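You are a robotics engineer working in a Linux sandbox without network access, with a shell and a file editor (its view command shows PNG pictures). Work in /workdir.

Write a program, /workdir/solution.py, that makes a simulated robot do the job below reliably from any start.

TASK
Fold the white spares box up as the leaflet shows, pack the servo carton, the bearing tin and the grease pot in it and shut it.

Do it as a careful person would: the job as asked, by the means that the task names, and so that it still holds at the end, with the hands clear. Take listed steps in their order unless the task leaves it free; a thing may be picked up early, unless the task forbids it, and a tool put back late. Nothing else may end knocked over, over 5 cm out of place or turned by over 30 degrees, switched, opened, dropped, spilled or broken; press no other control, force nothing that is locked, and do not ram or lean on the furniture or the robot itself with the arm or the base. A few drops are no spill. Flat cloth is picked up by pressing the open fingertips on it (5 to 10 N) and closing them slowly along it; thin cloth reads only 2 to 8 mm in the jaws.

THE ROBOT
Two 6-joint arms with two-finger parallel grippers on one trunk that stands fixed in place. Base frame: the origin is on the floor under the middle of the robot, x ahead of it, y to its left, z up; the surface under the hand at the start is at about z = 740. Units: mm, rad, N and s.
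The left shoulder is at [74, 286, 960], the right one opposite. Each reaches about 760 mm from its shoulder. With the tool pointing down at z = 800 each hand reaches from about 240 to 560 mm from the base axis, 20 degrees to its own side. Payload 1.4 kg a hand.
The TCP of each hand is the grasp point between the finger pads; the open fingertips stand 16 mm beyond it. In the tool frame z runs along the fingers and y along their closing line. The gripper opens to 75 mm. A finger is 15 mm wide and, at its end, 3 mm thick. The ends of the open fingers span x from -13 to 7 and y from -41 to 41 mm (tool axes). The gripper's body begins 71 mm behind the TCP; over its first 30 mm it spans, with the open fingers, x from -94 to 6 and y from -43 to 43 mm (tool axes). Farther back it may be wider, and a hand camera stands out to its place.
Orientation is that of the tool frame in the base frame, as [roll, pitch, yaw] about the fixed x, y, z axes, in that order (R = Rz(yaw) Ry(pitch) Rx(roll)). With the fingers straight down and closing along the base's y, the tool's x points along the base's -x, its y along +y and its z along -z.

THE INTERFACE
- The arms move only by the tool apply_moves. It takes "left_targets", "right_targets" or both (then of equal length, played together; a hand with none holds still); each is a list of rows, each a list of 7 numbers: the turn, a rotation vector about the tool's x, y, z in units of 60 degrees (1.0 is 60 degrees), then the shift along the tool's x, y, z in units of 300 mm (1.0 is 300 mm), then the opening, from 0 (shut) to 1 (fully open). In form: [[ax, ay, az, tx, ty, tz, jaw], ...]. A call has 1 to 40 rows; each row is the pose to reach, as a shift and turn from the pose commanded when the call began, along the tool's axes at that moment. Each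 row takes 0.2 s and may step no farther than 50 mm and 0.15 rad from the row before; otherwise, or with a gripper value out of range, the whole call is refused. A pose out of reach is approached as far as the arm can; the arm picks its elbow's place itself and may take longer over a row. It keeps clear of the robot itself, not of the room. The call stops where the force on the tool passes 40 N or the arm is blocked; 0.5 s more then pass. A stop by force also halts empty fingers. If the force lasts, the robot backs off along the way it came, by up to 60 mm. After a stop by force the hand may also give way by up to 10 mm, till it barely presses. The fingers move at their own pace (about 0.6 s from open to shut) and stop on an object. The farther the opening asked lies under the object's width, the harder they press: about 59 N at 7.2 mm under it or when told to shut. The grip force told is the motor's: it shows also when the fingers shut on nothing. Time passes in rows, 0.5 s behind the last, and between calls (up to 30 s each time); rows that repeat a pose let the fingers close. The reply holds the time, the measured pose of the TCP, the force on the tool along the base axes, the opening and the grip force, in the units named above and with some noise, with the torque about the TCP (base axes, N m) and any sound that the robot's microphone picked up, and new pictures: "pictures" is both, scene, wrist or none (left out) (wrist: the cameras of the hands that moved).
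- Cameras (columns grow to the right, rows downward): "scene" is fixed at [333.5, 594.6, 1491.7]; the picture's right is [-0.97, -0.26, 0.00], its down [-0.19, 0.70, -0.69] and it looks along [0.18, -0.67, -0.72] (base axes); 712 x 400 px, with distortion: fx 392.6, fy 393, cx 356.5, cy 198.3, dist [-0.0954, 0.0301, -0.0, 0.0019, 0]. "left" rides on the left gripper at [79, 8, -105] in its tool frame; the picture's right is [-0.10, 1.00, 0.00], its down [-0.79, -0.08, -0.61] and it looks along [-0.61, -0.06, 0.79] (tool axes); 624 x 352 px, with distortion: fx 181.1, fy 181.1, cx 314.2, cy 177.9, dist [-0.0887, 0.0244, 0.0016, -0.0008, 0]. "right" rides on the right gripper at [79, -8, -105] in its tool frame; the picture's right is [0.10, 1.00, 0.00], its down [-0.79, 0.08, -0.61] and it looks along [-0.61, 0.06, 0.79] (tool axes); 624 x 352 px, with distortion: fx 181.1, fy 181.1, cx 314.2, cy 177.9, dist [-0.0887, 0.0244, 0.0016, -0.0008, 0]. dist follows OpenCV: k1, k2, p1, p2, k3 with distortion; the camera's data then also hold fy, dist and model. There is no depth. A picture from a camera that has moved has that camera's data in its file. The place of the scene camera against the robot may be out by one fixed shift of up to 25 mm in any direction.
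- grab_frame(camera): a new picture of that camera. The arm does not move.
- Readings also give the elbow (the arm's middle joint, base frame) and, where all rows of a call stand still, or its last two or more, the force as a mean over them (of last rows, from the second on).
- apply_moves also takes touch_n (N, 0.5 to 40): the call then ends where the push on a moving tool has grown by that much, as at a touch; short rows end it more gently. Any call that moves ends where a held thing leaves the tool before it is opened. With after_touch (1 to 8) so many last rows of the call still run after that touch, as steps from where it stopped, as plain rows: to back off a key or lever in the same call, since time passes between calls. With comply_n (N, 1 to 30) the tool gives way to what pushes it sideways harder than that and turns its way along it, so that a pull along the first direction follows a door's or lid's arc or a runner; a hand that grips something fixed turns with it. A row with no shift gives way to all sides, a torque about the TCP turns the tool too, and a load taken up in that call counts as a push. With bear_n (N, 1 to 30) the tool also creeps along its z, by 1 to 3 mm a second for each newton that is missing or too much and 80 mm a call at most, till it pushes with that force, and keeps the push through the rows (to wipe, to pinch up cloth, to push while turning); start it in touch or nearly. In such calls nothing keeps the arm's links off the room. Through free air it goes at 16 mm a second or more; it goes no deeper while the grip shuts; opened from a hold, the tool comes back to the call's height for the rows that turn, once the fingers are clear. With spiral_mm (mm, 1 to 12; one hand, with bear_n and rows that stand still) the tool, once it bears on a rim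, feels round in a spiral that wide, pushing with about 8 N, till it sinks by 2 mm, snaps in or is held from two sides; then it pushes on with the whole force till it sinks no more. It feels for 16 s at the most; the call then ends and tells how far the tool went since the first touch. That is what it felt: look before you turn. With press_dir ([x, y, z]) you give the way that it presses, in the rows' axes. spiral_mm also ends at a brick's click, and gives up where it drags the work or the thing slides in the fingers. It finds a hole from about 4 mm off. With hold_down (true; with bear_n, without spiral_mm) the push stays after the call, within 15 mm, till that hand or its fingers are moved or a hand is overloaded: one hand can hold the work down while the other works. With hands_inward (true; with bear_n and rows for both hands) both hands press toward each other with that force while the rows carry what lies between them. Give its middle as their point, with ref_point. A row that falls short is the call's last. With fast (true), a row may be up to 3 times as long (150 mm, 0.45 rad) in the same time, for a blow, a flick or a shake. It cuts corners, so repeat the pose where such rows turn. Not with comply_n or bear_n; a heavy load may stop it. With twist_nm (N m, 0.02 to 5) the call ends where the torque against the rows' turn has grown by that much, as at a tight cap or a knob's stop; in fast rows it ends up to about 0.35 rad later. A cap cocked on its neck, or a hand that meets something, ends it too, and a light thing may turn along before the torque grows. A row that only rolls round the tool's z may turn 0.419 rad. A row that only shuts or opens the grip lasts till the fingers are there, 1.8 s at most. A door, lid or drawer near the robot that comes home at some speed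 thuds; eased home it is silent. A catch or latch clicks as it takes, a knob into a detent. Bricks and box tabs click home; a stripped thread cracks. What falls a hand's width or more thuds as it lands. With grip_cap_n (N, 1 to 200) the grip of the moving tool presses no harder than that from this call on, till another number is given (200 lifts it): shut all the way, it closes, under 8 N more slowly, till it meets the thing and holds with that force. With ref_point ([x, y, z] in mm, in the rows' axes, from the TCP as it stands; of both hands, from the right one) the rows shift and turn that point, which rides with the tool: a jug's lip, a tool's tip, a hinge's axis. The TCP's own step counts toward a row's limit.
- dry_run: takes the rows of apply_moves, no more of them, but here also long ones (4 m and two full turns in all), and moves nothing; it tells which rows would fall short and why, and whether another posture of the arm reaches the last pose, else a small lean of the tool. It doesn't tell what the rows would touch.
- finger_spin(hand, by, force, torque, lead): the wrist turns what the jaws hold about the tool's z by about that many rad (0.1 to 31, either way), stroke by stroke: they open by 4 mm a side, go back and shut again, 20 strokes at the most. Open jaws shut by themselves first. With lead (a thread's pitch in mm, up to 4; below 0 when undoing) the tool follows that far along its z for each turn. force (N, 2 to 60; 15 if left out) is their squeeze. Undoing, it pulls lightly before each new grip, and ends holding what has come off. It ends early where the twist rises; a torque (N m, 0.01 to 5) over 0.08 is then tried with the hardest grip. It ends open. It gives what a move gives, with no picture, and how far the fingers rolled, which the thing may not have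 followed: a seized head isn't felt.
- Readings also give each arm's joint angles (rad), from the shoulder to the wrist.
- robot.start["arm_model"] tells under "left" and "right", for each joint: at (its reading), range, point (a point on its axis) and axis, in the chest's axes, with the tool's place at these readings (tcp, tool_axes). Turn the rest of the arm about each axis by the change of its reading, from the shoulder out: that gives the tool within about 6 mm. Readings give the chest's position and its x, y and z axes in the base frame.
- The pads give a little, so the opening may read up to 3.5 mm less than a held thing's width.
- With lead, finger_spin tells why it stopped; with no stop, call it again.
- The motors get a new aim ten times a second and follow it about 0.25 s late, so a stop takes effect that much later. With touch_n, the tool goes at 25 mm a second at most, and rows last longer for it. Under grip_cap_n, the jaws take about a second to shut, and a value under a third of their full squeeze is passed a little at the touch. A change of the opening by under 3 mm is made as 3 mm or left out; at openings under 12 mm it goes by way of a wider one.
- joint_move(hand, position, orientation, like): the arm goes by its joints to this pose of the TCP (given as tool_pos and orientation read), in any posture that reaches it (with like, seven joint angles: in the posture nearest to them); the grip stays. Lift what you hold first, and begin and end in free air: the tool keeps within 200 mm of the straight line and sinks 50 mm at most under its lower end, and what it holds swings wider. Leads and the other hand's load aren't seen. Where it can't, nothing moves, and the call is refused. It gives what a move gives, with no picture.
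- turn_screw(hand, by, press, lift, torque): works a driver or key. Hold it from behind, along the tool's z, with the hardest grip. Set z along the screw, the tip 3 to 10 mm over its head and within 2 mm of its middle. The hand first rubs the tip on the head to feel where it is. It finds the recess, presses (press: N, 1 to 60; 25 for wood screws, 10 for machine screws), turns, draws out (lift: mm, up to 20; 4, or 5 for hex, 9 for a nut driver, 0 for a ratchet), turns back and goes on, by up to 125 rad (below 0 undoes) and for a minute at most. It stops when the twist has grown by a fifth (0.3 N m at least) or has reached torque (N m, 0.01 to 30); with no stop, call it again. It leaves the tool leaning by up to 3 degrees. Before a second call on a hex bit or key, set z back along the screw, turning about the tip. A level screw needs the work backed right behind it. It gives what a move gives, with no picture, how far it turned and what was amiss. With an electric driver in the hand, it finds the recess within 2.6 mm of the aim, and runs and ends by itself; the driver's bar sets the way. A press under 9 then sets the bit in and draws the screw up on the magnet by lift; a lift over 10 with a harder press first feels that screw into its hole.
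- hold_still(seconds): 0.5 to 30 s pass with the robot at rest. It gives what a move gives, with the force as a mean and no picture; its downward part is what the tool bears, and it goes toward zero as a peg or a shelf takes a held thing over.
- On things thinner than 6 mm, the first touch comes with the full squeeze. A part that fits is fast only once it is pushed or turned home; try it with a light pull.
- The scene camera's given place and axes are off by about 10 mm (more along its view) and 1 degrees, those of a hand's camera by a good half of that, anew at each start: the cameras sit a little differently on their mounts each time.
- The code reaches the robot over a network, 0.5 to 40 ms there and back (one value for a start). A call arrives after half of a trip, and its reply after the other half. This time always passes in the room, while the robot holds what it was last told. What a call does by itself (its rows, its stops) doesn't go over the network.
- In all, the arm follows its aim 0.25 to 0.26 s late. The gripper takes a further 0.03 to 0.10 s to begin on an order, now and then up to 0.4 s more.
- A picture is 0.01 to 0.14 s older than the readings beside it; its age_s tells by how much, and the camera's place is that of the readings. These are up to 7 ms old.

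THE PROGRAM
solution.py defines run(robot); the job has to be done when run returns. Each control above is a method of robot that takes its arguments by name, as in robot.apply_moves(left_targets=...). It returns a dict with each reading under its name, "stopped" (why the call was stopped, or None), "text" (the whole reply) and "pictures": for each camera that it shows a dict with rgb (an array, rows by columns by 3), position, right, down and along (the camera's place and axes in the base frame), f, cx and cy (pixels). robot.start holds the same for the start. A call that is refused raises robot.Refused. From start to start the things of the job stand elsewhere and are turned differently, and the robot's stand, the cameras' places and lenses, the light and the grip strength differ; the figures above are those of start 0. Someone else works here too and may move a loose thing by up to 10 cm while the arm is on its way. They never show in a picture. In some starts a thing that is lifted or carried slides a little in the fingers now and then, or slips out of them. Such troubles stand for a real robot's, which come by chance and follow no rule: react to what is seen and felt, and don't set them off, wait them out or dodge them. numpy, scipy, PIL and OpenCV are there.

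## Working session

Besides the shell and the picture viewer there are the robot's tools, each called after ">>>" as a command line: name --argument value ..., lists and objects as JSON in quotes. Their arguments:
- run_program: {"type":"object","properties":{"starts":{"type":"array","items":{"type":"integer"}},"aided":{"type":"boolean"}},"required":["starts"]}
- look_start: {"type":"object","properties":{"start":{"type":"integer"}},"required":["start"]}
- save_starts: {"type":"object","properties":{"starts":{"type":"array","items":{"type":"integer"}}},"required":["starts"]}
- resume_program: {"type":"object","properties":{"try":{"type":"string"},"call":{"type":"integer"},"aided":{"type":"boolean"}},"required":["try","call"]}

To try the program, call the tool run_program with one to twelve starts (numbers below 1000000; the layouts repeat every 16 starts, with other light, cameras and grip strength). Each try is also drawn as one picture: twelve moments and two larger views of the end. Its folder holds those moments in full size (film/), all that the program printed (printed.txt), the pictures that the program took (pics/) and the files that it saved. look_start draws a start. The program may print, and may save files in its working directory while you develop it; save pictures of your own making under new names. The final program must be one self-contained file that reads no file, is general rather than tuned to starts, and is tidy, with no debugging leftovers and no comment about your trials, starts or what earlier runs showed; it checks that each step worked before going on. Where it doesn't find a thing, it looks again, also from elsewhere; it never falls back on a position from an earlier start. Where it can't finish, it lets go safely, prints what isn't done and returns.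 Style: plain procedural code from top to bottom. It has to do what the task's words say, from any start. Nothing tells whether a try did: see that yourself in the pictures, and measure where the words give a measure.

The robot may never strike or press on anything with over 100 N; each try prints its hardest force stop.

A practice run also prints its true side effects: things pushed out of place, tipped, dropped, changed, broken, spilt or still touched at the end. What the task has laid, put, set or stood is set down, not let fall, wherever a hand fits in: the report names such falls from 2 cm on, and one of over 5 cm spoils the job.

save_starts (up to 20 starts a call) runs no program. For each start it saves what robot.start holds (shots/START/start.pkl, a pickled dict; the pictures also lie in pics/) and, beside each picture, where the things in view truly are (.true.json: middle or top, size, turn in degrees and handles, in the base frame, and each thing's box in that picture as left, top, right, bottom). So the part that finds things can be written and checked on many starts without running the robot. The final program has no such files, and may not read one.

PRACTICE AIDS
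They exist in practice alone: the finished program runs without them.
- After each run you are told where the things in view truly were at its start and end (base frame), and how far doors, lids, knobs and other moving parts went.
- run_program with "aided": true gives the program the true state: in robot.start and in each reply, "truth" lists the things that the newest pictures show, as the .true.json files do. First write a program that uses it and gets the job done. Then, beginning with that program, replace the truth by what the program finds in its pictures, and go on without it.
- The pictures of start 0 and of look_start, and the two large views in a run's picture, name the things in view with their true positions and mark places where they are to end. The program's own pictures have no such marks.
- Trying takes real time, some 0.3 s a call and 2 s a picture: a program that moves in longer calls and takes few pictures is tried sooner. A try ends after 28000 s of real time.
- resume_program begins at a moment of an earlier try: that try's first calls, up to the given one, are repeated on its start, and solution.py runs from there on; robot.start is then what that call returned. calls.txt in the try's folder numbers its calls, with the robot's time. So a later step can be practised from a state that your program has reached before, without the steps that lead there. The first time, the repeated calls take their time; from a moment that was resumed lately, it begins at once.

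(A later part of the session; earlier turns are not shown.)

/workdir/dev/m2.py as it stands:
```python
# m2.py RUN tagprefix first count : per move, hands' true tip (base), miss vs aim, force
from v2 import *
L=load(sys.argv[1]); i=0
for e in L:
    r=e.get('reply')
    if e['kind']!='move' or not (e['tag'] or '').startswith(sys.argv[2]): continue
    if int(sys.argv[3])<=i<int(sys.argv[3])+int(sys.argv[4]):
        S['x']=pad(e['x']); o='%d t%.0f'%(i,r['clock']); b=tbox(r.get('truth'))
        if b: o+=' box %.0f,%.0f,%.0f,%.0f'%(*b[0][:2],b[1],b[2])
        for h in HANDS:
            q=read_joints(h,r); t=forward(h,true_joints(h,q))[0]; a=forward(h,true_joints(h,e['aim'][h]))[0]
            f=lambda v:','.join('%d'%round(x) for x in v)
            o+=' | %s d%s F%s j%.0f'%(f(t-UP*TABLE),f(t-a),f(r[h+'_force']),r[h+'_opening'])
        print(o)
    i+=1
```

>>> run_program --starts '[67,83,99,115,79,75,70,71]' --aided true

```text
start 67: the program ran to its end; ended at 918 s after 524 calls; force stops 0; side effects: none; picture: runs/074_start67/film.png
truly, at the start (base frame, mm): white spares box middle [337.0, 188.0, 741.0], turned -174.0 degrees; servo carton middle [273.0, -190.0, 750.0], turned -175.0 degrees; white spares box inside top [337.0, 186.0, 743.0], turned -174.0 degrees; bearing tin middle [467.0, -204.0, 749.0], turned 70.0 degrees; grease pot middle [190.0, -85.0, 750.0], turned 11.0 degrees; white spares box left side middle [453.0, 201.0, 741.0], turned to 0.0 degrees (shut 90.0, open 0.0); white spares box back wall middle [348.0, 89.0, 741.0], turned to -0.0 degrees (shut 90.0, open 0.0); white spares box front wall middle [325.0, 287.0, 741.0], turned to -0.0 degrees (shut 90.0, open 0.0); white spares box left back ear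 middle [464.0, 103.0, 741.0], turned to 0.0 degrees (shut 90.0, open 0.0); white spares box left front ear middle [442.0, 301.0, 741.0], turned to -0.0 degrees (shut 90.0, open 0.0); white spares box wall top middle [322.0, 316.0, 741.0], turned to -0.0 degrees (shut 90.0, open 0.0); white spares box lid flap middle [369.0, -94.0, 741.0], turned to 0.0 degrees (shut 90.0, open 0.0); white spares box right side middle [220.0, 175.0, 741.0], turned to 0.0 degrees (shut 90.0, open 0.0); white spares box inner wall middle [319.0, 344.0, 741.0], turned to -0.0 degrees (shut 90.0, open 0.0); leaflet middle [618.0, 115.0, 873.0], turned -91.0 degrees; white spares box right back ear middle [231.0, 76.0, 741.0], turned to 0.0 degrees (shut 90.0, open 0.0)
truly, at the end (base frame, mm): white spares box middle [384.0, -35.0, 741.0], turned 162.0 degrees; servo carton middle [371.0, -388.0, 750.0], turned 163.0 degrees; white spares box inside top [383.0, -36.0, 743.0], turned 162.0 degrees; bearing tin middle [518.0, -268.0, 749.0], turned 61.0 degrees; grease pot middle [441.0, -333.0, 750.0], turned 5.0 degrees; white spares box inner wall middle [432.0, 115.0, 742.0], turned to -0.0 degrees (shut 90.0, open 0.0); white spares box wall top middle [423.0, 88.0, 742.0], turned to -0.1 degrees (shut 90.0, open 0.0); white spares box lid middle [324.0, -220.0, 742.0], turned to -0.0 degrees (shut 90.0, open 0.0); white spares box front wall middle [415.0, 60.0, 742.0], turned to 0.0 degrees (shut 90.0, open 0.0); white spares box back wall middle [353.0, -130.0, 742.0], turned to 0.0 degrees (shut 90.0, open 0.0); white spares box right lid wing middle [222.0, -190.0, 742.0], turned to 0.4 degrees (shut 90.0, open 0.0); white spares box right back ear middle [242.0, -93.0, 742.0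], turned to 0.2 degrees (shut 90.0, open 0.0); white spares box right front ear middle [303.0, 96.0, 742.0], turned to 0.5 degrees (shut 90.0, open 0.0); white spares box left front ear middle [505.0, 31.0, 767.0], turned to -0.6 degrees (shut 90.0, open 0.0); white spares box left back ear middle [444.0, -159.0, 767.0], turned to -0.6 degrees (shut 90.0, open 0.0); white spares box lid flap middle [297.0, -305.0, 742.0], turned to 0.1 degrees (shut 90.0, open 0.0)
truly, parts that move: white spares box left side turns from 90 (shut) to 0 (open) degrees: 0 at the start, 0 to 139.7 on the way, 82 at the end; white spares box back wall turns from 90 (shut) to 0 (open) degrees: -0 at the start, -0.1 to 0.1 on the way, 0 at the end; white spares box front wall turns from 90 (shut) to 0 (open) degrees: -0 at the start, -0.1 to 0.2 on the way, 0 at the end; white spares box left back ear turns from 90 (shut) to 0 (open) degrees: 0 at the start, -10.5 to 0.2 on the way, -0.6 at the end; white spares box left front ear turns from 90 (shut) to 0 (open) degrees: -0 at the start, -10.5 to 0.1 on the way, -0.6 at the end; white spares box wall top turns from 90 (shut) to 0 (open) degrees: -0 at the start, -0.1 to 0.5 on the way, -0.1 at the end; white spares box lid flap turns from 90 (shut) to 0 (open) degrees: 0 at the start, 0 to 0.3 on the way, 0.1 at the end; white spares box right side turns from 90 (shut) to 0 (open) degrees: 0 at the start, 0 to 0.1 on the way, 0 at the end

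start 83: the program ran to its end; ended at 729 s after 468 calls; force stops 0; side effects: none; picture: runs/074_start83/film.png
truly, at the start (base frame, mm): white spares box middle [337.0, 188.0, 741.0], turned -174.0 degrees; servo carton middle [273.0, -190.0, 750.0], turned -175.0 degrees; white spares box inside top [337.0, 186.0, 743.0], turned -174.0 degrees; bearing tin middle [467.0, -204.0, 749.0], turned 70.0 degrees; grease pot middle [190.0, -85.0, 750.0], turned 11.0 degrees; white spares box back wall middle [348.0, 89.0, 741.0], turned to -0.0 degrees (shut 90.0, open 0.0); white spares box lid flap middle [369.0, -94.0, 741.0], turned to 0.0 degrees (shut 90.0, open 0.0); white spares box right back ear middle [231.0, 76.0, 741.0], turned to 0.0 degrees (shut 90.0, open 0.0); white spares box right side middle [220.0, 175.0, 741.0], turned to 0.0 degrees (shut 90.0, open 0.0); white spares box right lid wing middle [253.0, -20.0, 741.0], turned to 0.0 degrees (shut 90.0, open 0.0); white spares box lid middle [358.0, -5.0, 741.0], turned to 0.0 degrees (shut 90.0, open 0.0); white spares box left back ear middle [464.0, 103.0, 741.0], turned to 0.0 degrees (shut 90.0, open 0.0); white spares box left side middle [453.0, 201.0, 741.0], turned to 0.0 degrees (shut 90.0, open 0.0); white spares box front wall middle [325.0, 287.0, 741.0], turned to -0.0 degrees (shut 90.0, open 0.0); white spares box right front ear middle [209.0, 274.0, 741.0], turned to -0.0 degrees (shut 90.0, open 0.0); white spares box left lid wing middle [464.0, 4.0, 741.0], turned to 0.0 degrees (shut 90.0, open 0.0)
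truly, at the end (base frame, mm): white spares box middle [394.0, -33.0, 742.0], turned 166.0 degrees; servo carton middle [389.0, -385.0, 750.0], turned 165.0 degrees; white spares box inside top [394.0, -34.0, 743.0], turned 166.0 degrees; bearing tin middle [535.0, -266.0, 749.0], turned 60.0 degrees; grease pot middle [459.0, -347.0, 750.0], turned 3.0 degrees; white spares box inner wall middle [433.0, 119.0, 741.0], turned to 0.1 degrees (shut 90.0, open 0.0); white spares box wall top middle [426.0, 92.0, 742.0], turned to -0.1 degrees (shut 90.0, open 0.0); white spares box front wall middle [419.0, 64.0, 742.0], turned to 0.0 degrees (shut 90.0, open 0.0); white spares box lid middle [346.0, -221.0, 741.0], turned to 0.0 degrees (shut 90.0, open 0.0); white spares box back wall middle [369.0, -129.0, 742.0], turned to -0.0 degrees (shut 90.0, open 0.0); white spares box right lid wing middle [242.0, -198.0, 742.0], turned to 0.4 degrees (shut 90.0, open 0.0); white spares box right back ear middle [256.0, -100.0, 743.0], turned to 0.1 degrees (shut 90.0, open 0.0); white spares box right front ear middle [306.0, 93.0, 744.0], turned to 0.6 degrees (shut 90.0, open 0.0); white spares box left front ear middle [511.0, 40.0, 767.0], turned to -0.5 degrees (shut 90.0, open 0.0); white spares box left back ear middle [462.0, -153.0, 767.0], turned to -0.5 degrees (shut 90.0, open 0.0); white spares box lid flap middle [324.0, -308.0, 742.0], turned to 0.2 degrees (shut 90.0, open 0.0)
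truly, parts that move: white spares box back wall turns from 90 (shut) to 0 (open) degrees: -0 at the start, -0.1 to 0.1 on the way, -0 at the end; white spares box lid flap turns from 90 (shut) to 0 (open) degrees: 0 at the start, 0 to 0.2 on the way, 0.2 at the end; white spares box right back ear turns from 90 (shut) to 0 (open) degrees: 0 at the start, 0 to 0.2 on the way, 0.1 at the end; white spares box right side turns from 90 (shut) to 0 (open) degrees: 0 at the start, -0.1 to 5.1 on the way, 4 at the end; white spares box right lid wing turns from 90 (shut) to 0 (open) degrees: 0 at the start, 0 to 0.4 on the way, 0.4 at the end; white spares box lid turns from 90 (shut) to 0 (open) degrees: 0 at the start, -0.1 to 0 on the way, 0 at the end; white spares box left back ear turns from 90 (shut) to 0 (open) degrees: 0 at the start, -10.2 to 0.2 on the way, -0.5 at the end; white spares box left side turns from 90 (shut) to 0 (open) degrees: 0 at the start, 0 to 139.5 on the way, 82.9 at the end

start 99: the program ran to its end; ended at 961 s after 536 calls; force stops 1, the hardest at 40 N; side effects: none; picture: runs/074_start99/film.png
truly, at the start (base frame, mm): white spares box middle [337.0, 188.0, 741.0], turned -174.0 degrees; servo carton middle [273.0, -190.0, 750.0], turned -175.0 degrees; white spares box inside top [337.0, 186.0, 743.0], turned -174.0 degrees; bearing tin middle [467.0, -204.0, 749.0], turned 70.0 degrees; grease pot middle [190.0, -85.0, 750.0], turned 11.0 degrees; white spares box back wall middle [348.0, 89.0, 741.0], turned to -0.0 degrees (shut 90.0, open 0.0); white spares box lid flap middle [369.0, -94.0, 741.0], turned to 0.0 degrees (shut 90.0, open 0.0); white spares box right back ear middle [231.0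, 76.0, 741.0], turned to 0.0 degrees (shut 90.0, open 0.0); white spares box right side middle [220.0, 175.0, 741.0], turned to 0.0 degrees (shut 90.0, open 0.0); white spares box right lid wing middle [253.0, -20.0, 741.0], turned to 0.0 degrees (shut 90.0, open 0.0); white spares box lid middle [358.0, -5.0, 741.0], turned to 0.0 degrees (shut 90.0, open 0.0); white spares box left back ear middle [464.0, 103.0, 741.0], turned to 0.0 degrees (shut 90.0, open 0.0); white spares box left side middle [453.0, 201.0, 741.0], turned to 0.0 degrees (shut 90.0, open 0.0); white spares box front wall middle [325.0, 287.0, 741.0], turned to -0.0 degrees (shut 90.0, open 0.0); white spares box right front ear middle [209.0, 274.0, 741.0], turned to -0.0 degrees (shut 90.0, open 0.0); white spares box left lid wing middle [464.0, 4.0, 741.0], turned to 0.0 degrees (shut 90.0, open 0.0)
truly, at the end (base frame, mm): white spares box middle [374.0, -32.0, 741.0], turned 165.0 degrees; servo carton middle [368.0, -387.0, 750.0], turned 163.0 degrees; white spares box inside top [374.0, -33.0, 743.0], turned 165.0 degrees; bearing tin middle [512.0, -267.0, 749.0], turned 60.0 degrees; grease pot middle [441.0, -337.0, 750.0], turned 5.0 degrees; white spares box inner wall middle [415.0, 120.0, 742.0], turned to 0.1 degrees (shut 90.0, open 0.0); white spares box lid middle [324.0, -219.0, 742.0], turned to -0.0 degrees (shut 90.0, open 0.0); white spares box wall top middle [407.0, 93.0, 742.0], turned to -0.1 degrees (shut 90.0, open 0.0); white spares box back wall middle [348.0, -128.0, 742.0], turned to 0.0 degrees (shut 90.0, open 0.0); white spares box front wall middle [400.0, 65.0, 742.0], turned to 0.0 degrees (shut 90.0, open 0.0); white spares box right lid wing middle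 [221.0, -195.0, 742.0], turned to 0.2 degrees (shut 90.0, open 0.0); white spares box right back ear middle [236.0, -97.0, 742.0], turned to 0.1 degrees (shut 90.0, open 0.0); white spares box right front ear middle [287.0, 95.0, 742.0], turned to 0.2 degrees (shut 90.0, open 0.0); white spares box left front ear middle [492.0, 40.0, 767.0], turned to -0.5 degrees (shut 90.0, open 0.0); white spares box left back ear middle [441.0, -152.0, 767.0], turned to -0.5 degrees (shut 90.0, open 0.0); white spares box lid flap middle [301.0, -306.0, 742.0], turned to 0.1 degrees (shut 90.0, open 0.0)
truly, parts that move: white spares box back wall turns from 90 (shut) to 0 (open) degrees: -0 at the start, -0.1 to 0.1 on the way, 0 at the end; white spares box lid flap turns from 90 (shut) to 0 (open) degrees: 0 at the start, 0 to 0.3 on the way, 0.1 at the end; white spares box right back ear turns from 90 (shut) to 0 (open) degrees: 0 at the start, 0 to 0.2 on the way, 0.1 at the end; white spares box right side turns from 90 (shut) to 0 (open) degrees: 0 at the start, -0.1 to 0.1 on the way, 0 at the end; white spares box right lid wing turns from 90 (shut) to 0 (open) degrees: 0 at the start, 0 to 0.4 on the way, 0.2 at the end; white spares box lid turns from 90 (shut) to 0 (open) degrees: 0 at the start, -0.1 to 0.1 on the way, -0 at the end; white spares box left back ear turns from 90 (shut) to 0 (open) degrees: 0 at the start, -8.8 to 0.2 on the way, -0.5 at the end; white spares box left side turns from 90 (shut) to 0 (open) degrees: 0 at the start, 0 to 138.9 on the way, 81.5 at the end

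start 115: the program ran to its end; ended at 1001 s after 566 calls; force stops 0; side effects: none; picture: runs/074_start115/film.png
truly, at the start (base frame, mm): white spares box middle [336.0, 188.0, 741.0], turned -173.0 degrees; servo carton middle [274.0, -190.0, 750.0], turned -175.0 degrees; white spares box inside top [337.0, 186.0, 743.0], turned -173.0 degrees; bearing tin middle [467.0, -204.0, 749.0], turned 70.0 degrees; grease pot middle [190.0, -85.0, 750.0], turned 11.0 degrees; white spares box lid flap middle [369.0, -94.0, 741.0], turned to 0.0 degrees (shut 90.0, open 0.0); white spares box right lid wing middle [253.0, -20.0, 741.0], turned to 0.0 degrees (shut 90.0, open 0.0); white spares box lid middle [358.0, -5.0, 741.0], turned to 0.0 degrees (shut 90.0, open 0.0); white spares box left lid wing middle [464.0, 4.0, 741.0], turned to 0.0 degrees (shut 90.0, open 0.0); white spares box right side middle [220.0, 175.0, 741.0], turned to 0.0 degrees (shut 90.0, open 0.0); white spares box back wall middle [348.0, 89.0, 741.0], turned to -0.0 degrees (shut 90.0, open 0.0); white spares box right back ear middle [231.0, 76.0, 741.0], turned to 0.0 degrees (shut 90.0, open 0.0); white spares box front wall middle [325.0, 287.0, 741.0], turned to -0.0 degrees (shut 90.0, open 0.0); white spares box right front ear middle [209.0, 274.0, 741.0], turned to -0.0 degrees (shut 90.0, open 0.0); white spares box wall top middle [322.0, 316.0, 741.0], turned to -0.0 degrees (shut 90.0, open 0.0); white spares box left side middle [453.0, 201.0, 741.0], turned to 0.0 degrees (shut 90.0, open 0.0)
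truly, at the end (base frame, mm): white spares box middle [392.0, -32.0, 741.0], turned 162.0 degrees; servo carton middle [400.0, -389.0, 750.0], turned 166.0 degrees; white spares box inside top [391.0, -34.0, 743.0], turned 162.0 degrees; bearing tin middle [545.0, -266.0, 749.0], turned 61.0 degrees; grease pot middle [462.0, -347.0, 750.0], turned 4.0 degrees; white spares box inner wall middle [441.0, 117.0, 742.0], turned to 0.0 degrees (shut 90.0, open 0.0); white spares box wall top middle [432.0, 90.0, 742.0], turned to -0.1 degrees (shut 90.0, open 0.0); white spares box lid middle [331.0, -217.0, 742.0], turned to -0.0 degrees (shut 90.0, open 0.0); white spares box back wall middle [361.0, -127.0, 742.0], turned to 0.0 degrees (shut 90.0, open 0.0); white spares box front wall middle [423.0, 63.0, 742.0], turned to 0.0 degrees (shut 90.0, open 0.0); white spares box right lid wing middle [229.0, -187.0, 742.0], turned to 0.2 degrees (shut 90.0, open 0.0); white spares box right back ear middle [250.0, -90.0, 742.0], turned to 0.1 degrees (shut 90.0, open 0.0); white spares box right front ear middle [312.0, 99.0, 742.0], turned to 0.1 degrees (shut 90.0, open 0.0); white spares box left front ear middle [514.0, 33.0, 767.0], turned to -0.5 degrees (shut 90.0, open 0.0); white spares box left back ear middle [452.0, -156.0, 767.0], turned to -0.6 degrees (shut 90.0, open 0.0); white spares box lid flap middle [303.0, -302.0, 742.0], turned to 0.2 degrees (shut 90.0, open 0.0)
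truly, parts that move: white spares box lid flap turns from 90 (shut) to 0 (open) degrees: 0 at the start, 0 to 0.3 on the way, 0.2 at the end; white spares box right lid wing turns from 90 (shut) to 0 (open) degrees: 0 at the start, 0 to 0.4 on the way, 0.2 at the end; white spares box lid turns from 90 (shut) to 0 (open) degrees: 0 at the start, -0.2 to 0 on the way, -0 at the end; white spares box left lid wing turns from 90 (shut) to 0 (open) degrees: 0 at the start, 0 to 0.2 on the way, 0.1 at the end; white spares box right side turns from 90 (shut) to 0 (open) degrees: 0 at the start, 0 to 1.7 on the way, 0 at the end; white spares box back wall turns from 90 (shut) to 0 (open) degrees: -0 at the start, -0.1 to 0.2 on the way, 0 at the end; white spares box right back ear turns from 90 (shut) to 0 (open) degrees: 0 at the start, 0 to 0.2 on the way, 0.1 at the end; white spares box front wall turns from 90 (shut) to 0 (open) degrees: -0 at the start, -0.1 to 0.2 on the way, 0 at the end

start 79: the program ran to its end; ended at 1029 s after 634 calls; force stops 0; side effects: none; picture: runs/074_start79/film.png
truly, at the start (base frame, mm): white spares box middle [308.0, 181.0, 741.0], turned 18.0 degrees; servo carton middle [425.0, -84.0, 750.0], turned 88.0 degrees; white spares box inside top [307.0, 183.0, 743.0], turned 18.0 degrees; bearing tin middle [365.0, -207.0, 749.0], turned 128.0 degrees; grease pot middle [451.0, -208.0, 750.0], turned 78.0 degrees; white spares box right side middle [419.0, 217.0, 741.0], turned to 0.0 degrees (shut 90.0, open 0.0); white spares box back wall middle [277.0, 276.0, 741.0], turned to -0.0 degrees (shut 90.0, open 0.0); white spares box front wall middle [338.0, 86.0, 741.0], turned to -0.0 degrees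 (shut 90.0, open 0.0); white spares box right back ear middle [388.0, 311.0, 741.0], turned to 0.0 degrees (shut 90.0, open 0.0); white spares box right front ear middle [450.0, 122.0, 741.0], turned to -0.0 degrees (shut 90.0, open 0.0); white spares box wall top middle [347.0, 59.0, 741.0], turned to -0.0 degrees (shut 90.0, open 0.0); white spares box left side middle [196.0, 145.0, 741.0], turned to 0.0 degrees (shut 90.0, open 0.0); white spares box inner wall middle [356.0, 32.0, 741.0], turned to -0.0 degrees (shut 90.0, open 0.0); white spares box left back ear middle [166.0, 239.0, 741.0], turned to 0.0 degrees (shut 90.0, open 0.0); white spares box left front ear middle [227.0, 50.0, 741.0], turned to -0.0 degrees (shut 90.0, open 0.0); white spares box lid middle [248.0, 366.0, 741.0], turned to -0.0 degrees (shut 90.0, open 0.0)
truly, at the end (base frame, mm): white spares box middle [437.0, -12.0, 741.0], turned -91.0 degrees; white spares box right side middle [435.0, -104.0, 767.0], turned to 90.1 degrees (shut 90.0, open 0.0); white spares box left side middle [439.0, 79.0, 767.0], turned to 90.1 degrees (shut 90.0, open 0.0); leaflet middle [649.0, 170.0, 873.0], turned -92.0 degrees; white spares box wall top middle [366.0, -11.0, 793.0], turned to 82.5 degrees (shut 90.0, open 0.0); white spares box front wall middle [363.0, -10.0, 767.0], turned to 89.5 degrees (shut 90.0, open 0.0); white spares box inner wall middle [370.0, -11.0, 768.0], turned to 96.6 degrees (shut 90.0, open 0.0); white spares box lid flap middle [378.0, -11.0, 764.0], turned to 102.6 degrees (shut 90.0, open 0.0); white spares box lid middle [441.0, -12.0, 789.0], turned to 92.5 degrees (shut 90.0, open 0.0); white spares box back wall middle [511.0, -14.0, 767.0], turned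 to 90.7 degrees (shut 90.0, open 0.0)
truly, parts that move: white spares box right side turns from 90 (shut) to 0 (open) degrees: 0 at the start, 0 to 139 on the way, 90.1 at the end; white spares box back wall turns from 90 (shut) to 0 (open) degrees: -0 at the start, -0.1 to 90.8 on the way, 90.7 at the end; white spares box front wall turns from 90 (shut) to 0 (open) degrees: -0 at the start, -0.7 to 90.8 on the way, 89.5 at the end; white spares box right back ear turns from 90 (shut) to 0 (open) degrees: 0 at the start, -9.1 to 172 on the way, 98.6 at the end; white spares box right front ear turns from 90 (shut) to 0 (open) degrees: -0 at the start, -9.1 to 147.2 on the way, 89.6 at the end; white spares box wall top turns from 90 (shut) to 0 (open) degrees: -0 at the start, -0.1 to 97.2 on the way, 82.5 at the end; white spares box left side turns from 90 (shut) to 0 (open) degrees: 0 at the start, 0 to 139 on the way, 90.1 at the end; white spares box inner wall turns from 90 (shut) to 0 (open) degrees: -0 at the start, -0 to 108.3 on the way, 96.6 at the end

start 75: the program ran to its end; ended at 1031 s after 630 calls; force stops 0; side effects: none; picture: runs/074_start75/film.png
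truly, at the start (base frame, mm): white spares box middle [417.0, 243.0, 741.0], turned 165.0 degrees; servo carton middle [337.0, -155.0, 750.0], turned 55.0 degrees; white spares box inside top [416.0, 242.0, 743.0], turned 165.0 degrees; bearing tin middle [254.0, -87.0, 749.0], turned 87.0 degrees; grease pot middle [475.0, -170.0, 750.0], turned -22.0 degrees; white spares box right back ear middle [278.0, 178.0, 741.0], turned to 0.0 degrees (shut 90.0, open 0.0); white spares box right lid wing middle [262.0, 81.0, 741.0], turned to 0.0 degrees (shut 90.0, open 0.0); white spares box back wall middle [390.0, 147.0, 741.0], turned to -0.0 degrees (shut 90.0, open 0.0); white spares box right side middle [304.0, 274.0, 741.0], turned to 0.0 degrees (shut 90.0, open 0.0); white spares box lid middle [366.0, 56.0, 741.0], turned to 0.0 degrees (shut 90.0, open 0.0); white spares box lid flap middle [342.0, -31.0, 741.0], turned to 0.0 degrees (shut 90.0, open 0.0); white spares box right front ear middle [330.0, 371.0, 741.0], turned to -0.0 degrees (shut 90.0, open 0.0); white spares box left back ear middle [504.0, 117.0, 741.0], turned to 0.0 degrees (shut 90.0, open 0.0); white spares box left lid wing middle [468.0, 25.0, 741.0], turned to 0.0 degrees (shut 90.0, open 0.0); white spares box front wall middle [443.0, 340.0, 741.0], turned to -0.0 degrees (shut 90.0, open 0.0); white spares box left side middle [530.0, 213.0, 741.0], turned to 0.0 degrees (shut 90.0, open 0.0)
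truly, at the end (base frame, mm): white spares box left side middle [458.0, 107.0, 767.0], turned to 89.8 degrees (shut 90.0, open 0.0); white spares box right side middle [462.0, -76.0, 767.0], turned to 89.8 degrees (shut 90.0, open 0.0); white spares box wall top middle [389.0, 14.0, 793.0], turned to 81.3 degrees (shut 90.0, open 0.0); white spares box front wall middle [386.0, 13.0, 767.0], turned to 89.5 degrees (shut 90.0, open 0.0); white spares box inner wall middle [393.0, 14.0, 768.0], turned to 97.8 degrees (shut 90.0, open 0.0); white spares box lid middle [465.0, 15.0, 789.0], turned to 92.3 degrees (shut 90.0, open 0.0); white spares box back wall middle [534.0, 17.0, 767.0], turned to 90.6 degrees (shut 90.0, open 0.0); leaflet middle [709.0, 102.0, 873.0], turned -108.0 degrees
truly, parts that move: white spares box right back ear turns from 90 (shut) to 0 (open) degrees: 0 at the start, -12.3 to 172 on the way, 95.7 at the end; white spares box right lid wing turns from 90 (shut) to 0 (open) degrees: 0 at the start, 0 to 93.4 on the way, 88 at the end; white spares box back wall turns from 90 (shut) to 0 (open) degrees: -0 at the start, -0.1 to 90.6 on the way, 90.6 at the end; white spares box right side turns from 90 (shut) to 0 (open) degrees: 0 at the start, 0 to 140.5 on the way, 89.8 at the end; white spares box lid turns from 90 (shut) to 0 (open) degrees: 0 at the start, -0.7 to 92.3 on the way, 92.3 at the end; white spares box lid flap turns from 90 (shut) to 0 (open) degrees: 0 at the start, 0 to 167.6 on the way, 98.3 at the end; white spares box right front ear turns from 90 (shut) to 0 (open) degrees: -0 at the start, -12.3 to 148.9 on the way, 89.6 at the end; white spares box left back ear turns from 90 (shut) to 0 (open) degrees: 0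 at the start, -6.3 to 172 on the way, 95.7 at the end

start 70: the program ran to its end; ended at 1099 s after 664 calls; force stops 1, the hardest at 40 N; side effects: none; picture: runs/074_start70/film.png
truly, at the start (base frame, mm): white spares box middle [469.0, 227.0, 741.0], turned 27.0 degrees; servo carton middle [378.0, -34.0, 750.0], turned 97.0 degrees; white spares box inside top [469.0, 229.0, 743.0], turned 27.0 degrees; bearing tin middle [579.0, -124.0, 749.0], turned -90.0 degrees; grease pot middle [514.0, -204.0, 750.0], turned -162.0 degrees; white spares box left side middle [365.0, 175.0, 741.0], turned to 0.0 degrees (shut 90.0, open 0.0); white spares box left back ear middle [320.0, 264.0, 741.0], turned to 0.0 degrees (shut 90.0, open 0.0); white spares box left front ear middle [410.0, 85.0, 741.0], turned to -0.0 degrees (shut 90.0, open 0.0); white spares box left lid wing middle [286.0, 356.0, 741.0], turned to 0.0 degrees (shut 90.0, open 0.0); white spares box back wall middle [425.0, 316.0, 741.0], turned to -0.0 degrees (shut 90.0, open 0.0); white spares box front wall middle [514.0, 138.0, 741.0], turned to -0.0 degrees (shut 90.0, open 0.0); white spares box wall top middle [527.0, 112.0, 741.0], turned to -0.0 degrees (shut 90.0, open 0.0); white spares box inner wall middle [540.0, 87.0, 741.0], turned to -0.0 degrees (shut 90.0, open 0.0); white spares box lid middle [382.0, 401.0, 741.0], turned to 0.0 degrees (shut 90.0, open 0.0); white spares box right side middle [574.0, 280.0, 741.0], turned to 0.0 degrees (shut 90.0, open 0.0); white spares box right back ear middle [529.0, 368.0, 741.0], turned to 0.0 degrees (shut 90.0, open 0.0)
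truly, at the end (base frame, mm): white spares box middle [431.0, -4.0, 741.0], turned -92.0 degrees; white spares box right side middle [428.0, -95.0, 767.0], turned to 90.0 degrees (shut 90.0, open 0.0); white spares box left side middle [434.0, 88.0, 767.0], turned to 90.0 degrees (shut 90.0, open 0.0); white spares box left front ear middle [362.0, 61.0, 767.0], turned to 89.6 degrees (shut 90.0, open 0.0); white spares box wall top middle [360.0, -1.0, 793.0], turned to 82.2 degrees (shut 90.0, open 0.0); white spares box front wall middle [357.0, -1.0, 767.0], turned to 89.5 degrees (shut 90.0, open 0.0); white spares box inner wall middle [364.0, -1.0, 768.0], turned to 96.9 degrees (shut 90.0, open 0.0); white spares box lid flap middle [371.0, -2.0, 764.0], turned to 100.4 degrees (shut 90.0, open 0.0); white spares box lid middle [435.0, -4.0, 789.0], turned to 92.4 degrees (shut 90.0, open 0.0); white spares box back wall middle [505.0, -6.0, 767.0], turned to 90.7 degrees (shut 90.0, open 0.0)
truly, parts that move: white spares box left side turns from 90 (shut) to 0 (open) degrees: 0 at the start, 0 to 138.7 on the way, 90 at the end; white spares box left back ear turns from 90 (shut) to 0 (open) degrees: 0 at the start, -8.4 to 172 on the way, 98.3 at the end; white spares box left front ear turns from 90 (shut) to 0 (open) degrees: -0 at the start, -8.4 to 144.3 on the way, 89.6 at the end; white spares box left lid wing turns from 90 (shut) to 0 (open) degrees: 0 at the start, 0 to 92.9 on the way, 88 at the end; white spares box back wall turns from 90 (shut) to 0 (open) degrees: -0 at the start, -0.1 to 90.7 on the way, 90.7 at the end; white spares box front wall turns from 90 (shut) to 0 (open) degrees: -0 at the start, -0.7 to 91.2 on the way, 89.5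 at the end; white spares box wall top turns from 90 (shut) to 0 (open) degrees: -0 at the start, -0.1 to 97.5 on the way, 82.2 at the end; white spares box inner wall turns from 90 (shut) to 0 (open) degrees: -0 at the start, -0 to 107.7 on the way, 96.9 at the end

start 71: the program ran to its end; ended at 1117 s after 665 calls; force stops 0; side effects: none; picture: runs/074_start71/film.png
truly, at the start (base frame, mm): white spares box middle [290.0, 185.0, 741.0], turned -12.0 degrees; servo carton middle [476.0, -71.0, 750.0], turned 76.0 degrees; white spares box inside top [291.0, 187.0, 743.0], turned -12.0 degrees; bearing tin middle [482.0, -259.0, 749.0], turned 123.0 degrees; grease pot middle [361.0, -94.0, 750.0], turned -64.0 degrees; white spares box right side middle [405.0, 160.0, 741.0], turned to 0.0 degrees (shut 90.0, open 0.0); white spares box back wall middle [311.0, 283.0, 741.0], turned to -0.0 degrees (shut 90.0, open 0.0); white spares box right back ear middle [425.0, 258.0, 741.0], turned to 0.0 degrees (shut 90.0, open 0.0); white spares box front wall middle [269.0, 88.0, 741.0], turned to -0.0 degrees (shut 90.0, open 0.0); white spares box right front ear middle [384.0, 63.0, 741.0], turned to -0.0 degrees (shut 90.0, open 0.0); white spares box wall top middle [263.0, 59.0, 741.0], turned to -0.0 degrees (shut 90.0, open 0.0); white spares box left side middle [176.0, 210.0, 741.0], turned to -0.0 degrees (shut 90.0, open 0.0); white spares box inner wall middle [257.0, 32.0, 741.0], turned to -0.0 degrees (shut 90.0, open 0.0); white spares box lid middle [331.0, 375.0, 741.0], turned to 0.0 degrees (shut 90.0, open 0.0); white spares box right lid wing middle [436.0, 356.0, 741.0], turned to 0.0 degrees (shut 90.0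, open 0.0); white spares box left back ear middle [197.0, 307.0, 741.0], turned to 0.0 degrees (shut 90.0, open 0.0)
truly, at the end (base frame, mm): white spares box middle [446.0, -8.0, 741.0], turned -90.0 degrees; white spares box right side middle [446.0, -99.0, 767.0], turned to 90.1 degrees (shut 90.0, open 0.0); white spares box left side middle [447.0, 84.0, 767.0], turned to 90.1 degrees (shut 90.0, open 0.0); white spares box wall top middle [375.0, -7.0, 793.0], turned to 81.3 degrees (shut 90.0, open 0.0); white spares box front wall middle [372.0, -7.0, 767.0], turned to 89.5 degrees (shut 90.0, open 0.0); white spares box inner wall middle [379.0, -7.0, 768.0], turned to 97.8 degrees (shut 90.0, open 0.0); white spares box lid middle [451.0, -8.0, 789.0], turned to 92.5 degrees (shut 90.0, open 0.0); white spares box back wall middle [520.0, -8.0, 767.0], turned to 90.8 degrees (shut 90.0, open 0.0); taped cardboard box middle [760.0, -320.0, 800.0], turned -94.0 degrees; leaflet middle [720.0, 109.0, 873.0], turned -86.0 degrees
truly, parts that move: white spares box right side turns from 90 (shut) to 0 (open) degrees: 0 at the start, 0 to 138 on the way, 90.1 at the end; white spares box back wall turns from 90 (shut) to 0 (open) degrees: -0 at the start, -0.1 to 90.8 on the way, 90.8 at the end; white spares box right back ear turns from 90 (shut) to 0 (open) degrees: 0 at the start, -7 to 172 on the way, 99.5 at the end; white spares box front wall turns from 90 (shut) to 0 (open) degrees: -0 at the start, -0.3 to 91.2 on the way, 89.5 at the end; white spares box right front ear turns from 90 (shut) to 0 (open) degrees: -0 at the start, -7 to 153.9 on the way, 89.6 at the end; white spares box wall top turns from 90 (shut) to 0 (open) degrees: -0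 at the start, -0.1 to 97.9 on the way, 81.3 at the end; white spares box left side turns from 90 (shut) to 0 (open) degrees: -0 at the start, -0 to 136.6 on the way, 90.1 at the end; white spares box inner wall turns from 90 (shut) to 0 (open) degrees: -0 at the start, -2.8 to 108.7 on the way, 97.8 at the end
```

```bash
cd /workdir; for s in 67 83 99; do echo == $s; sed -n '/CK fold up side wall 1/,$p' runs/074_start$s/out.txt | cut -c1-150 | head -24; done; for s in 79 75; do echo == $s; sed -n '/CK fold up side wall 1/,$p' runs/074_start$s/out.txt | cut -c1-150 | head -9; done; cd dev; python m2.py 74_start67 "fold up side wall -1" 0 10
```

```text
== 67
CK fold up side wall 1 162
OBS t247 605/663 err -1,1,0  | box=377,-29,164,0
CK slide the box back 171
  shut w22.0 in-2.6 F1,1,26 | box=376,-29,164,0
OBS t267 568/661 err -2,1,1 S++17 VIS! | box=379,-30,163,0
  touch 62,6 off 7.0 | 
  aim 36 m97 l0.0 got 65 21,26 | box=378,-30,163,0
  aim 83 m64 l0.0 got 97 -4,37 | 
  aim 115 m64 l0.0 got 126 -24,34 | 
  aim 144 m64 l0.0 got 150 -32,20 | 
OBS t304 588/658 err -1,-1,0 S++16 FE+-5 VIS! | 
  touch 63,6 off 7.0 | 
  aim 34 m97 l0.0 got 63 23,25 | 
  aim 81 m64 l0.0 got 93 -2,37 | 
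  aim 111 m64 l0.0 got 125 -23,35 | 
  aim 143 m64 l0.0 got 149 -32,21 | 
OBS t340 592/667 err -1,-1,0 S++17 FE+-5 VIS! | 
  touch 62,6 off 7.0 | 
  aim 35 m97 l0.0 got 68 19,26 | 
  aim 86 m64 l0.0 got 102 -8,37 | 
  aim 120 m64 l0.0 got 131 -27,32 | 
  aim 148 m64 l0.0 got 152 -32,18 | 
OBS t376 600/667 err -1,-1,0 S++16 FE+-5 VIS! | 
  touch 63,6 off 7.0 | 
== 83
CK fold up side wall 1 183
OBS t266 603/658 err -1,0,-1  | box=393,-30,162,0
CK slide the box back 192
  shut w61.0 in-8.3 F-3,2,26 | box=392,-30,162,0
  up w19.7 | box=390,-29,162,0
OBS t289 605/648 err -1,1,0 S+-4 | box=389,-29,162,0
  shut w50.3 in-6.7 F1,1,25 | box=389,-28,162,0
OBS t310 609/658 err -1,0,-1 S+-5 | box=393,-30,162,0
  shut w60.2 in-7.9 F-3,2,26 | 
  up w24.5 | box=392,-30,162,0
OBS t332 610/658 err -1,1,-1 S+-4 | 
  shut w62.6 in-10.4 F-2,3,26 | box=392,-29,162,0
  up w19.1 | box=389,-28,162,0
OBS t356 626/658 err -1,0,0 S+-4 | 
  shut w48.7 in-4.7 F1,1,26 | box=388,-28,162,0
OBS t376 609/653 err -2,0,-1 S+-5 | box=393,-30,162,0
  shut w30.0 in7.2 F0,1,26 | 
OBS t396 605/656 err -2,0,-1 S+-5 | box=400,-32,162,0
  shut w59.2 in-8.0 F-2,2,25 | box=399,-32,162,0
  up w0.0 | box=394,-29,163,0 S+=3
OBS t421 606/657 err 0,0,-1 S+-5 | 
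  shut w62.8 in-9.5 F-3,2,26 | box=394,-28,163,0
  up w32.2 | box=393,-27,163,0
OBS t444 603/654 err 0,0,-1 S+-5 | box=392,-27,164,0
== 99
CK fold up side wall 1 140
OBS t223 616/656 err -1,0,0  | box=381,-32,163,0
CK slide the box back 149
  shut w35.8 in-3.8 F0,0,26 | box=380,-32,163,0
OBS t244 581/661 err -1,0,-1 S++15 VIS! | box=384,-33,163,0
  touch 62,6 off 7.0 | 
  aim 33 m97 l0.0 got 66 20,26 | 
  aim 84 m64 l0.0 got 98 -5,38 | 
  aim 116 m64 l0.0 got 127 -25,35 | 
  aim 145 m64 l0.0 got 150 -34,21 | 
OBS t280 589/659 err -1,-2,-1 S++15 FE+-5 VIS! | 
  touch 62,6 off 7.0 | 
  aim 33 m97 l0.0 got 65 22,27 | box=384,-34,163,0
  aim 83 m64 l0.0 got 97 -5,38 | 
  aim 115 m64 l0.0 got 127 -25,35 | 
  aim 145 m64 l0.0 got 148 -31,21 | 
OBS t317 590/657 err -1,-1,-1 S++15 FE+-4 VIS! | box=384,-33,163,0
  touch 50,6 off 1.4 | box=384,-34,163,0
  aim 33 m97 l0.0 got 65 21,27 | 
  aim 83 m64 l0.0 got 98 -5,37 | 
  aim 116 m64 l0.0 got 126 -24,35 | 
  aim 144 m64 l0.0 got 149 -32,21 | 
OBS t353 594/659 err -1,-1,-1 S++15 FE+-5 VIS! | 
  touch 63,6 off 7.0 | 
== 79
CK fold up side wall 1 159
OBS t242 629/677 err 0,0,1  | box=390,24,19,0
CK slide the box back 168
  shut w61.8 in-8.4 F-3,1,28 | box=389,23,19,0
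  up w53.7 | S-=40
OBS t266 617/681 err 0,-1,0 S-+3 | box=391,25,20,0 S-=14
  touch 51,2 off 3.4 | S-=12
  aim 36 m97 l0.0 got 31 43,16 | S-=28
  aim 49 m99 l0.8 got 42 38,25 | S-=41
== 75
CK fold up side wall 1 156
OBS t241 603/667 err -1,1,0  | box=417,-31,160,0
CK slide the box back 165
  shut w62.6 in-11.4 F-2,0,25 | box=416,-31,160,0
  up w54.4 | box=417,-31,160,0 S+=41
OBS t264 586/666 err -1,1,0  | box=420,-33,159,0 S+=15
  touch 49,7 off 1.1 | 
  aim 36 m97 l0.0 got 27 45,15 | S+=24
  aim 45 m105 l0.3 got 32 43,20 | S+=31
0 t252 box 377,-29,164,0 | 270,56,73 d0,1,-2 F1,-2,1 j75 | 285,-241,124 d-2,0,-1 F2,1,1 j74
1 t255 box 377,-30,164,0 | 265,59,6 d-5,4,5 F-3,1,25 j74 | 284,-241,124 d-2,0,-1 F2,1,0 j74
2 t256 box 377,-29,164,0 | 277,57,5 d3,3,4 F-4,1,26 j50 | 284,-241,124 d-2,0,-1 F1,-1,0 j74
3 t258 box 376,-29,164,0 | 278,60,1 d4,6,0 F1,0,27 j34 | 284,-241,124 d-2,0,-1 F0,1,0 j74
4 t259 box 376,-29,164,0 | 280,60,2 d6,6,0 F1,-1,26 j22 | 284,-241,124 d-2,0,-1 F1,0,0 j74
5 t262 box 378,-30,163,0 | 267,57,11 d-7,3,9 F-4,3,12 j74 | 284,-241,124 d-2,0,-1 F1,0,1 j74
6 t263 box 379,-30,163,0 | 274,54,77 d0,0,2 F-1,0,-1 j75 | 284,-241,124 d-2,0,-1 F1,0,0 j74
7 t266 box 379,-30,163,0 | 372,128,129 d0,1,-1 F-4,1,-1 j75 | 286,-160,124 d0,1,-1 F-1,0,0 j74
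8 t271 box 379,-30,163,0 | 373,210,129 d0,4,-1 F2,-1,0 j75 | 428,-8,86 d1,0,1 F0,0,0 j0
9 t274 box 379,-30,163,0 | 373,210,129 d-1,4,-1 F2,-1,1 j75 | 426,-9,1 d-1,0,-3 F2,0,15 j0
```

```bash
cd /workdir/dev; python v2.py 74_start67 | sed -n '28,44p'; sed -n '/^def refine/,/^def footprint/p' ../src/b_vision.py | head -190
```

```text
def refine(shots, x, prior, cov, limits):
    """The filter's update, begun at a state near the truth: (state, covariance, matched points, points)."""
    known = np.linalg.inv(cov)
    for limit in limits:
        views = [outline(shot, x) for shot in shots]
        jac = np.vstack([edge_jacobian(shot, x, view) for shot, view in zip(shots, views)])
        profiles = [edge_peaks(shot, view, limit + 1) for shot, view in zip(shots, views)]
        fall, peaks = (np.vstack(part) for part in zip(*profiles))
        reach = np.clip(2 + 2.5 * np.sqrt(np.einsum("ni,ij,nj->n", jac, cov, jac)), 2.5, limit)
        offsets, rows = np.arange(-limit - 1, limit + 1.1, 0.5), np.arange(len(jac))
        nearness = (1 - 0.4 * (offsets / reach[:, None]) ** 2) * (np.abs(offsets) <= reach[:, None])
        score = peaks * (1 + np.clip(fall, 0, 1)) * nearness
        best = np.argmax(score[:, 1:-1], 1) + 1
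        before, peak, after = (fall[rows, best + i] for i in (-1, 0, 1))
        curve = np.minimum(before - 2 * peak + after, -1e-6)
        offsets = offsets[best] + np.clip(0.25 * (before - after) / curve, -0.25, 0.25)
        sure = peaks[rows, best] * (score[rows, best] > 0.2) * np.concatenate([view["weights"] for view in views])
        change = np.zeros(STATES)
        for _ in range(5):
            weights = sure / (1 + ((offsets - jac @ change) / (0.35 * reach)) ** 2) ** 2 / (0.5 + 0.1 * reach) ** 2
            after = np.linalg.inv(known + jac.T @ (weights[:, None] * jac))
            change = after @ (jac.T @ (weights * offsets) + known @ (prior - x))
        x = x + change
    good = (sure > 0) & (np.abs(offsets - jac @ change) < 1.0)
    return x, (after + after.T) / 2, int(good.sum()), len(good)


def belief():
    """The filter's estimate, with new errors for the next pictures."""
    x, cov, first = S["x"].copy(), S["cov"].copy(), SHAKE["left"]
    x[first:], cov[first:], cov[:, first:] = 0, 0, 0
    cov[first:, first:] = np.diag(np.square([0.8, 0.8, 0.8, 0.004, 0.004, 0.004] * 2))
    return x, cov


def fit(shots, place=None):
    """Find the box and its loose folds in pictures: (state, covariance, matched points, points)."""
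    prior, cov = belief()
    x, spreads = prior.copy(), np.sqrt(np.diag(cov))[FOLD:FOLD + len(CREASES)]
    if place is not None:
        x[PLACE] = place
    loose = np.flatnonzero(spreads > np.radians(9))
    x = search(shots, x, cov, ~CARRIES[loose].any(0))
    left = list(loose)
    while left:
        chain = np.array(left[:1] + [i for i in left if CREASES[i] == CHAINS.get(CREASES[left[0]])])
        left = [i for i in left if i not in chain]
        x = scan(shots, x, chain, spreads[chain], CARRIES[chain[0]])
        if len(chain) > 1 or (CARRIES[chain[0]] & CARRIES[left].any(0)).any():
            x = search(shots, x, cov, CARRIES[chain[0]] | ~CARRIES[left].any(0))
    prior[FOLD + loose] = x[FOLD + loose]
    return refine(shots, x, prior, cov, (5, 4, 3, 3))


def loosen(index, spread, value=None):
    """Tell the filter that a state may have changed (and what it is likely to be now)."""
    S["cov"][index, index] += spread ** 2
    if value is not None:
        S["x"][index] = value


def loosen_box(shift, degrees):
    for index, spread in zip(PLACE, (shift, shift, np.radians(degrees))):
        loosen(index, spread)


def expect(name, degrees, spread):
    loosen(FOLD + CREASES.index(name), np.radians(spread), np.radians(degrees))


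def know(name, degrees, spread=2):
    """Tell the filter a fold that other panels hold in place."""
    index = FOLD + CREASES.index(name)
    S["cov"][index], S["cov"][:, index] = 0, 0
    expect(name, degrees, spread)


# ------------------------------------------------- finding things on the table

def top_view(shot, xs, ys):
    """The picture as seen from above, black where the arms hide the table; rows run along x, columns along y."""
    grid = np.stack([*np.meshgrid(xs, ys, indexing="ij"), np.full((len(xs), len(ys)), TABLE + CARD)], -1)
    pose = camera_pose(shot, S["x"])
    pixels = np.where(in_front(pose, grid)[..., None], project(shot, pose, grid), -9)
    return sample(shot["smooth"] * (shot["robot"] == 0)[..., None], pixels, cv2.BORDER_CONSTANT)


def whiteness(shot):
    """Per cell of the table: 1 for white card, -1 for the brown top, 0 for what is dark or hidden."""
    view = top_view(shot, TABLE_XS, TABLE_YS)
    warm, bright = (view[..., 0] - view[..., 2]) / (view[..., 0] + view[..., 2] + 1), view[..., 0] > 55
    middle = bright & (np.abs(TABLE_XS - 450) < 200)[:, None] & (np.abs(TABLE_YS - 50) < 400)
    if middle.sum() < 500:
        raise Trouble("the table is not in view")
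    split = np.percentile(warm[middle], (4, 85)).mean()
    return (np.clip((split - warm) / 0.05, -1, 1) * bright).astype(np.float32)


def footprint(place, eye=None):
```

```bash
cd /workdir/dev; cat v2.py | head -60; sed -n '/^def search/,/^def refine/p' ../src/b_vision.py; python v2.py 74_start67 2>&1 | tail -40 | cut -c1-120 | head -30
```

```text
# loads src/*.py into this namespace + helpers for logged runs
import sys,pickle,glob,os,time
import numpy as np,cv2
np.set_printoptions(precision=1,suppress=True,linewidth=170)
for _f in sorted(glob.glob('/workdir/src/[a-y]_*.py')): exec(compile(open(_f).read(),_f,'exec'))
note=lambda *a,**k:None
NAMES={'left side':'side-','right side':'side+','left front ear':'front ear-','right front ear':'front ear+','left back ear':'back ear-','right back ear':'back ear+','front wall':'front','wall top':'top','inner wall':'inner','back wall':'back','lid':'lid','lid flap':'flap','left lid wing':'wing-','right lid wing':'wing+'}
def tangles(tr): return {NAMES[t['name'][17:]]:t['now'] for t in tr or [] if 'now' in t and t['name'][17:] in NAMES}
def tbox(tr):
    for t in tr or []:
        if t['name']=='white spares box': return t['centre'],t['yaw'],t['tilt']
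def rundir(n=None):
    ds=sorted(glob.glob('/workdir/runs/*'),key=lambda d:int(os.path.basename(d).split('_')[0]))
    return ds[-1] if n in(None,'-') else [x for x in ds if str(n) in (os.path.basename(x).lstrip('0'),os.path.basename(x).lstrip('0').split('_')[0])][0]
def pad(x):
    if x.shape[0]==STATES: return x.copy()
    if x.ndim==1: return np.r_[x,np.zeros(6)]
    c=np.eye(STATES); c[:-6,:-6]=x; return c
def load(n=None):
    D=pickle.load(open(rundir(n)+'/log.pkl','rb')); S.update(D['S']); S['x']=pad(S['x']); S['cov']=pad(S['cov']); return D['log']
def shots(L):
    out=[]; last=None; ang={}
    for i,e in enumerate(L):
        if 'reply' in e and 'left_tool_pos' in e['reply']: last=e['reply']
        if 'reply' in e: ang.update(tangles(e['reply'].get('truth')))
        if e['kind']=='snap':
            s=dict(e['shot']); s.update(i=i,k=len(out),tag=e['tag'],x0=pad(e['x']),cov0=pad(e['cov']),truth=e['reply'].get('truth'),ang=dict(ang))
            if 'jaws' not in s: s['joints']={h:read_joints(h,last) for h in HANDS}; s['jaws']={h:last[h+'_opening'] for h in HANDS}
            s['x1']=None
            for f in L[i+1:i+5]:
                if f['kind']=='fit': s['x1']=pad(f['x']); break
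                if f['kind']!='snap': break
            out.append(s)
    return out
def dev(s):
    if 'level' not in s: S['x']=s['x0'].copy(); develop(s)
    return s
def draw(s,x=None,z=1,crop=None,gamma=.75,mask=False):
    dev(s); im=(255*(s['rgb']/255.)**gamma).astype(np.uint8)
    if mask: im[cv2.morphologyEx(s['robot'],cv2.MORPH_GRADIENT,np.ones((2,2)))>0]=(0,128,255)
    im=cv2.resize(im,None,fx=z,fy=z,interpolation=cv2.INTER_CUBIC if z>1 else cv2.INTER_AREA)
    if x is not None:
        v=outline(s,x)
        for p,g in zip(v['pixels'],edge_peaks(s,v,1)[1].max(1,initial=0)>.2): cv2.circle(im,tuple(np.round(((p+.5)*z-.5)*16).astype(int)),12,(0,200,0) if g else (255,0,0),-1,shift=4)
    if crop is not None: im=im[int(crop[1]*z):int(crop[3]*z),int(crop[0]*z):int(crop[2]*z)].copy()
    if s['camera']!='scene': im=im[::-1,::-1].copy()
    cv2.putText(im,'%s %s'%(s.get('k',''),s['tag'] or ''),(4,14),0,.45,(255,255,0),1)
    return im
def sheet(ims,cols,name='a'):
    h=max(i.shape[0] for i in ims); w=max(i.shape[1] for i in ims); rows=-(-len(ims)//cols)
    W=np.zeros((rows*h,cols*w,3),np.uint8)
    for k,i in enumerate(ims): W[k//cols*h:k//cols*h+i.shape[0],k%cols*w:k%cols*w+i.shape[1]]=i
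    cv2.imwrite('/workdir/pics/%s.png'%name,W[...,::-1])
def boxcrop(s,w=200,h=170):
    c=project(s,camera_pose(s,s['x0']),box_frame(s['x0'])[0]+[0,0,40]); u=int(np.clip(c[0]-w/2,0,712-w)); v=int(np.clip(c[1]-h/2,0,400-h)); return (u,v,u+w,v+h)
def pic(s,x=None,z=1,mask=False):
    return draw(s,x,2*z,boxcrop(s,312,176),mask=mask) if s['camera']=='scene' else draw(s,x,z,mask=mask)
if __name__=='__main__':
    L=load(sys.argv[1]); SS=shots(L)
    if len(sys.argv)==2:
def search(shots, x, cov, panels):
    """Sample the loose states for the place at which most edges of these panels match."""
    free = PLACE + [FOLD + i for i in range(len(CREASES))
                    if cov[FOLD + i, FOLD + i] > 0.03 ** 2 and panels[CARRIES[i]].any()]
    spread = np.minimum(np.sqrt(np.diag(cov))[free], [20, 20] + [0.14] * (len(free) - 2))
    x, chance, centre, width = x.copy(), np.random.default_rng(1), x[free], 1.3 * spread
    for blur in (3.5, 2.5, 1.8, 1.2):
        views = [outline(shot, x, panels) for shot in shots]
        table = np.vstack([evidence(shot, view, 40, blur) for shot, view in zip(shots, views)]).astype(np.float32)
        jac = np.vstack([edge_jacobian(shot, x, view)[:, free] for shot, view in zip(shots, views)]).astype(np.float32)
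        tries = chance.normal(size=(2500, len(free))) * width
        for _ in range(2):
            steps = np.clip(80.5 + 2 * tries.astype(np.float32) @ jac.T, 0, 160).astype(np.int32)
            scores = table[np.arange(len(table)), steps].sum(1) - (((x[free] + tries - centre) / spread) ** 2).sum(1)
            elite = tries[np.argsort(-scores)[:40]]
            width = 0.5 * elite.std(0) + 0.04 * spread
            tries = np.vstack([elite, np.repeat(elite, 20, 0) + chance.normal(size=(800, len(free))) * width])
        x[free] += elite[0]
        width = np.maximum(2 * width, 0.25 * spread)
    return x


def scan(shots, x, chain, spreads, panels):
    """Swing a chain of creases through their likely angles and keep those at which these panels' edges match best."""
    poses, masked = [camera_pose(shot, x) for shot in shots], []
    for shot, pose in zip(shots, poses):
        taken, others = np.zeros_like(shot["robot"]), outline(shot, x, ~CARRIES[chain[0]], pose)
        for pixel in others["pixels"][edge_peaks(shot, others, 2)[1].max(1, initial=0) > 0.4]:
            cv2.circle(taken, np.round(pixel).astype(int), 2, 1, -1)
        masked.append(dict(shot, robot=shot["robot"] | taken))
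    centre, x, scores = S["x"][FOLD + chain], x.copy(), []
    reach, step, blur = (4, 0.035, 1.3) if len(chain) == 1 else (3, 0.055, 1.8)
    ranges = [np.arange(*np.clip(middle + reach * spread * vec(-1, 1), *SWINGS.get(CREASES[i], (0, 2.3))), step)
              for i, middle, spread in zip(chain, centre, spreads)]
    angles = np.stack(np.meshgrid(*ranges), -1).reshape(-1, len(chain))
    for x[FOLD + chain] in angles:
        scores.append(sum(evidence(shot, outline(shot, x, panels, pose, chain), 0, blur).sum()
                          for shot, pose in zip(masked, poses)))
    x[FOLD + chain] = angles[np.argmax(np.array(scores) - 0.5 * (((angles - centre) / spreads) ** 2).sum(1))]
    return x


def refine(shots, x, prior, cov, limits):
| find: 0s 1l 2r 3l 4r 5l 6r 7l 8r | clear: 9r 10r 11r 12r 13r 14r | drag: 15l 16r 17l 18r 19l 20r 21l 22l 23l 24l 25r 2
```

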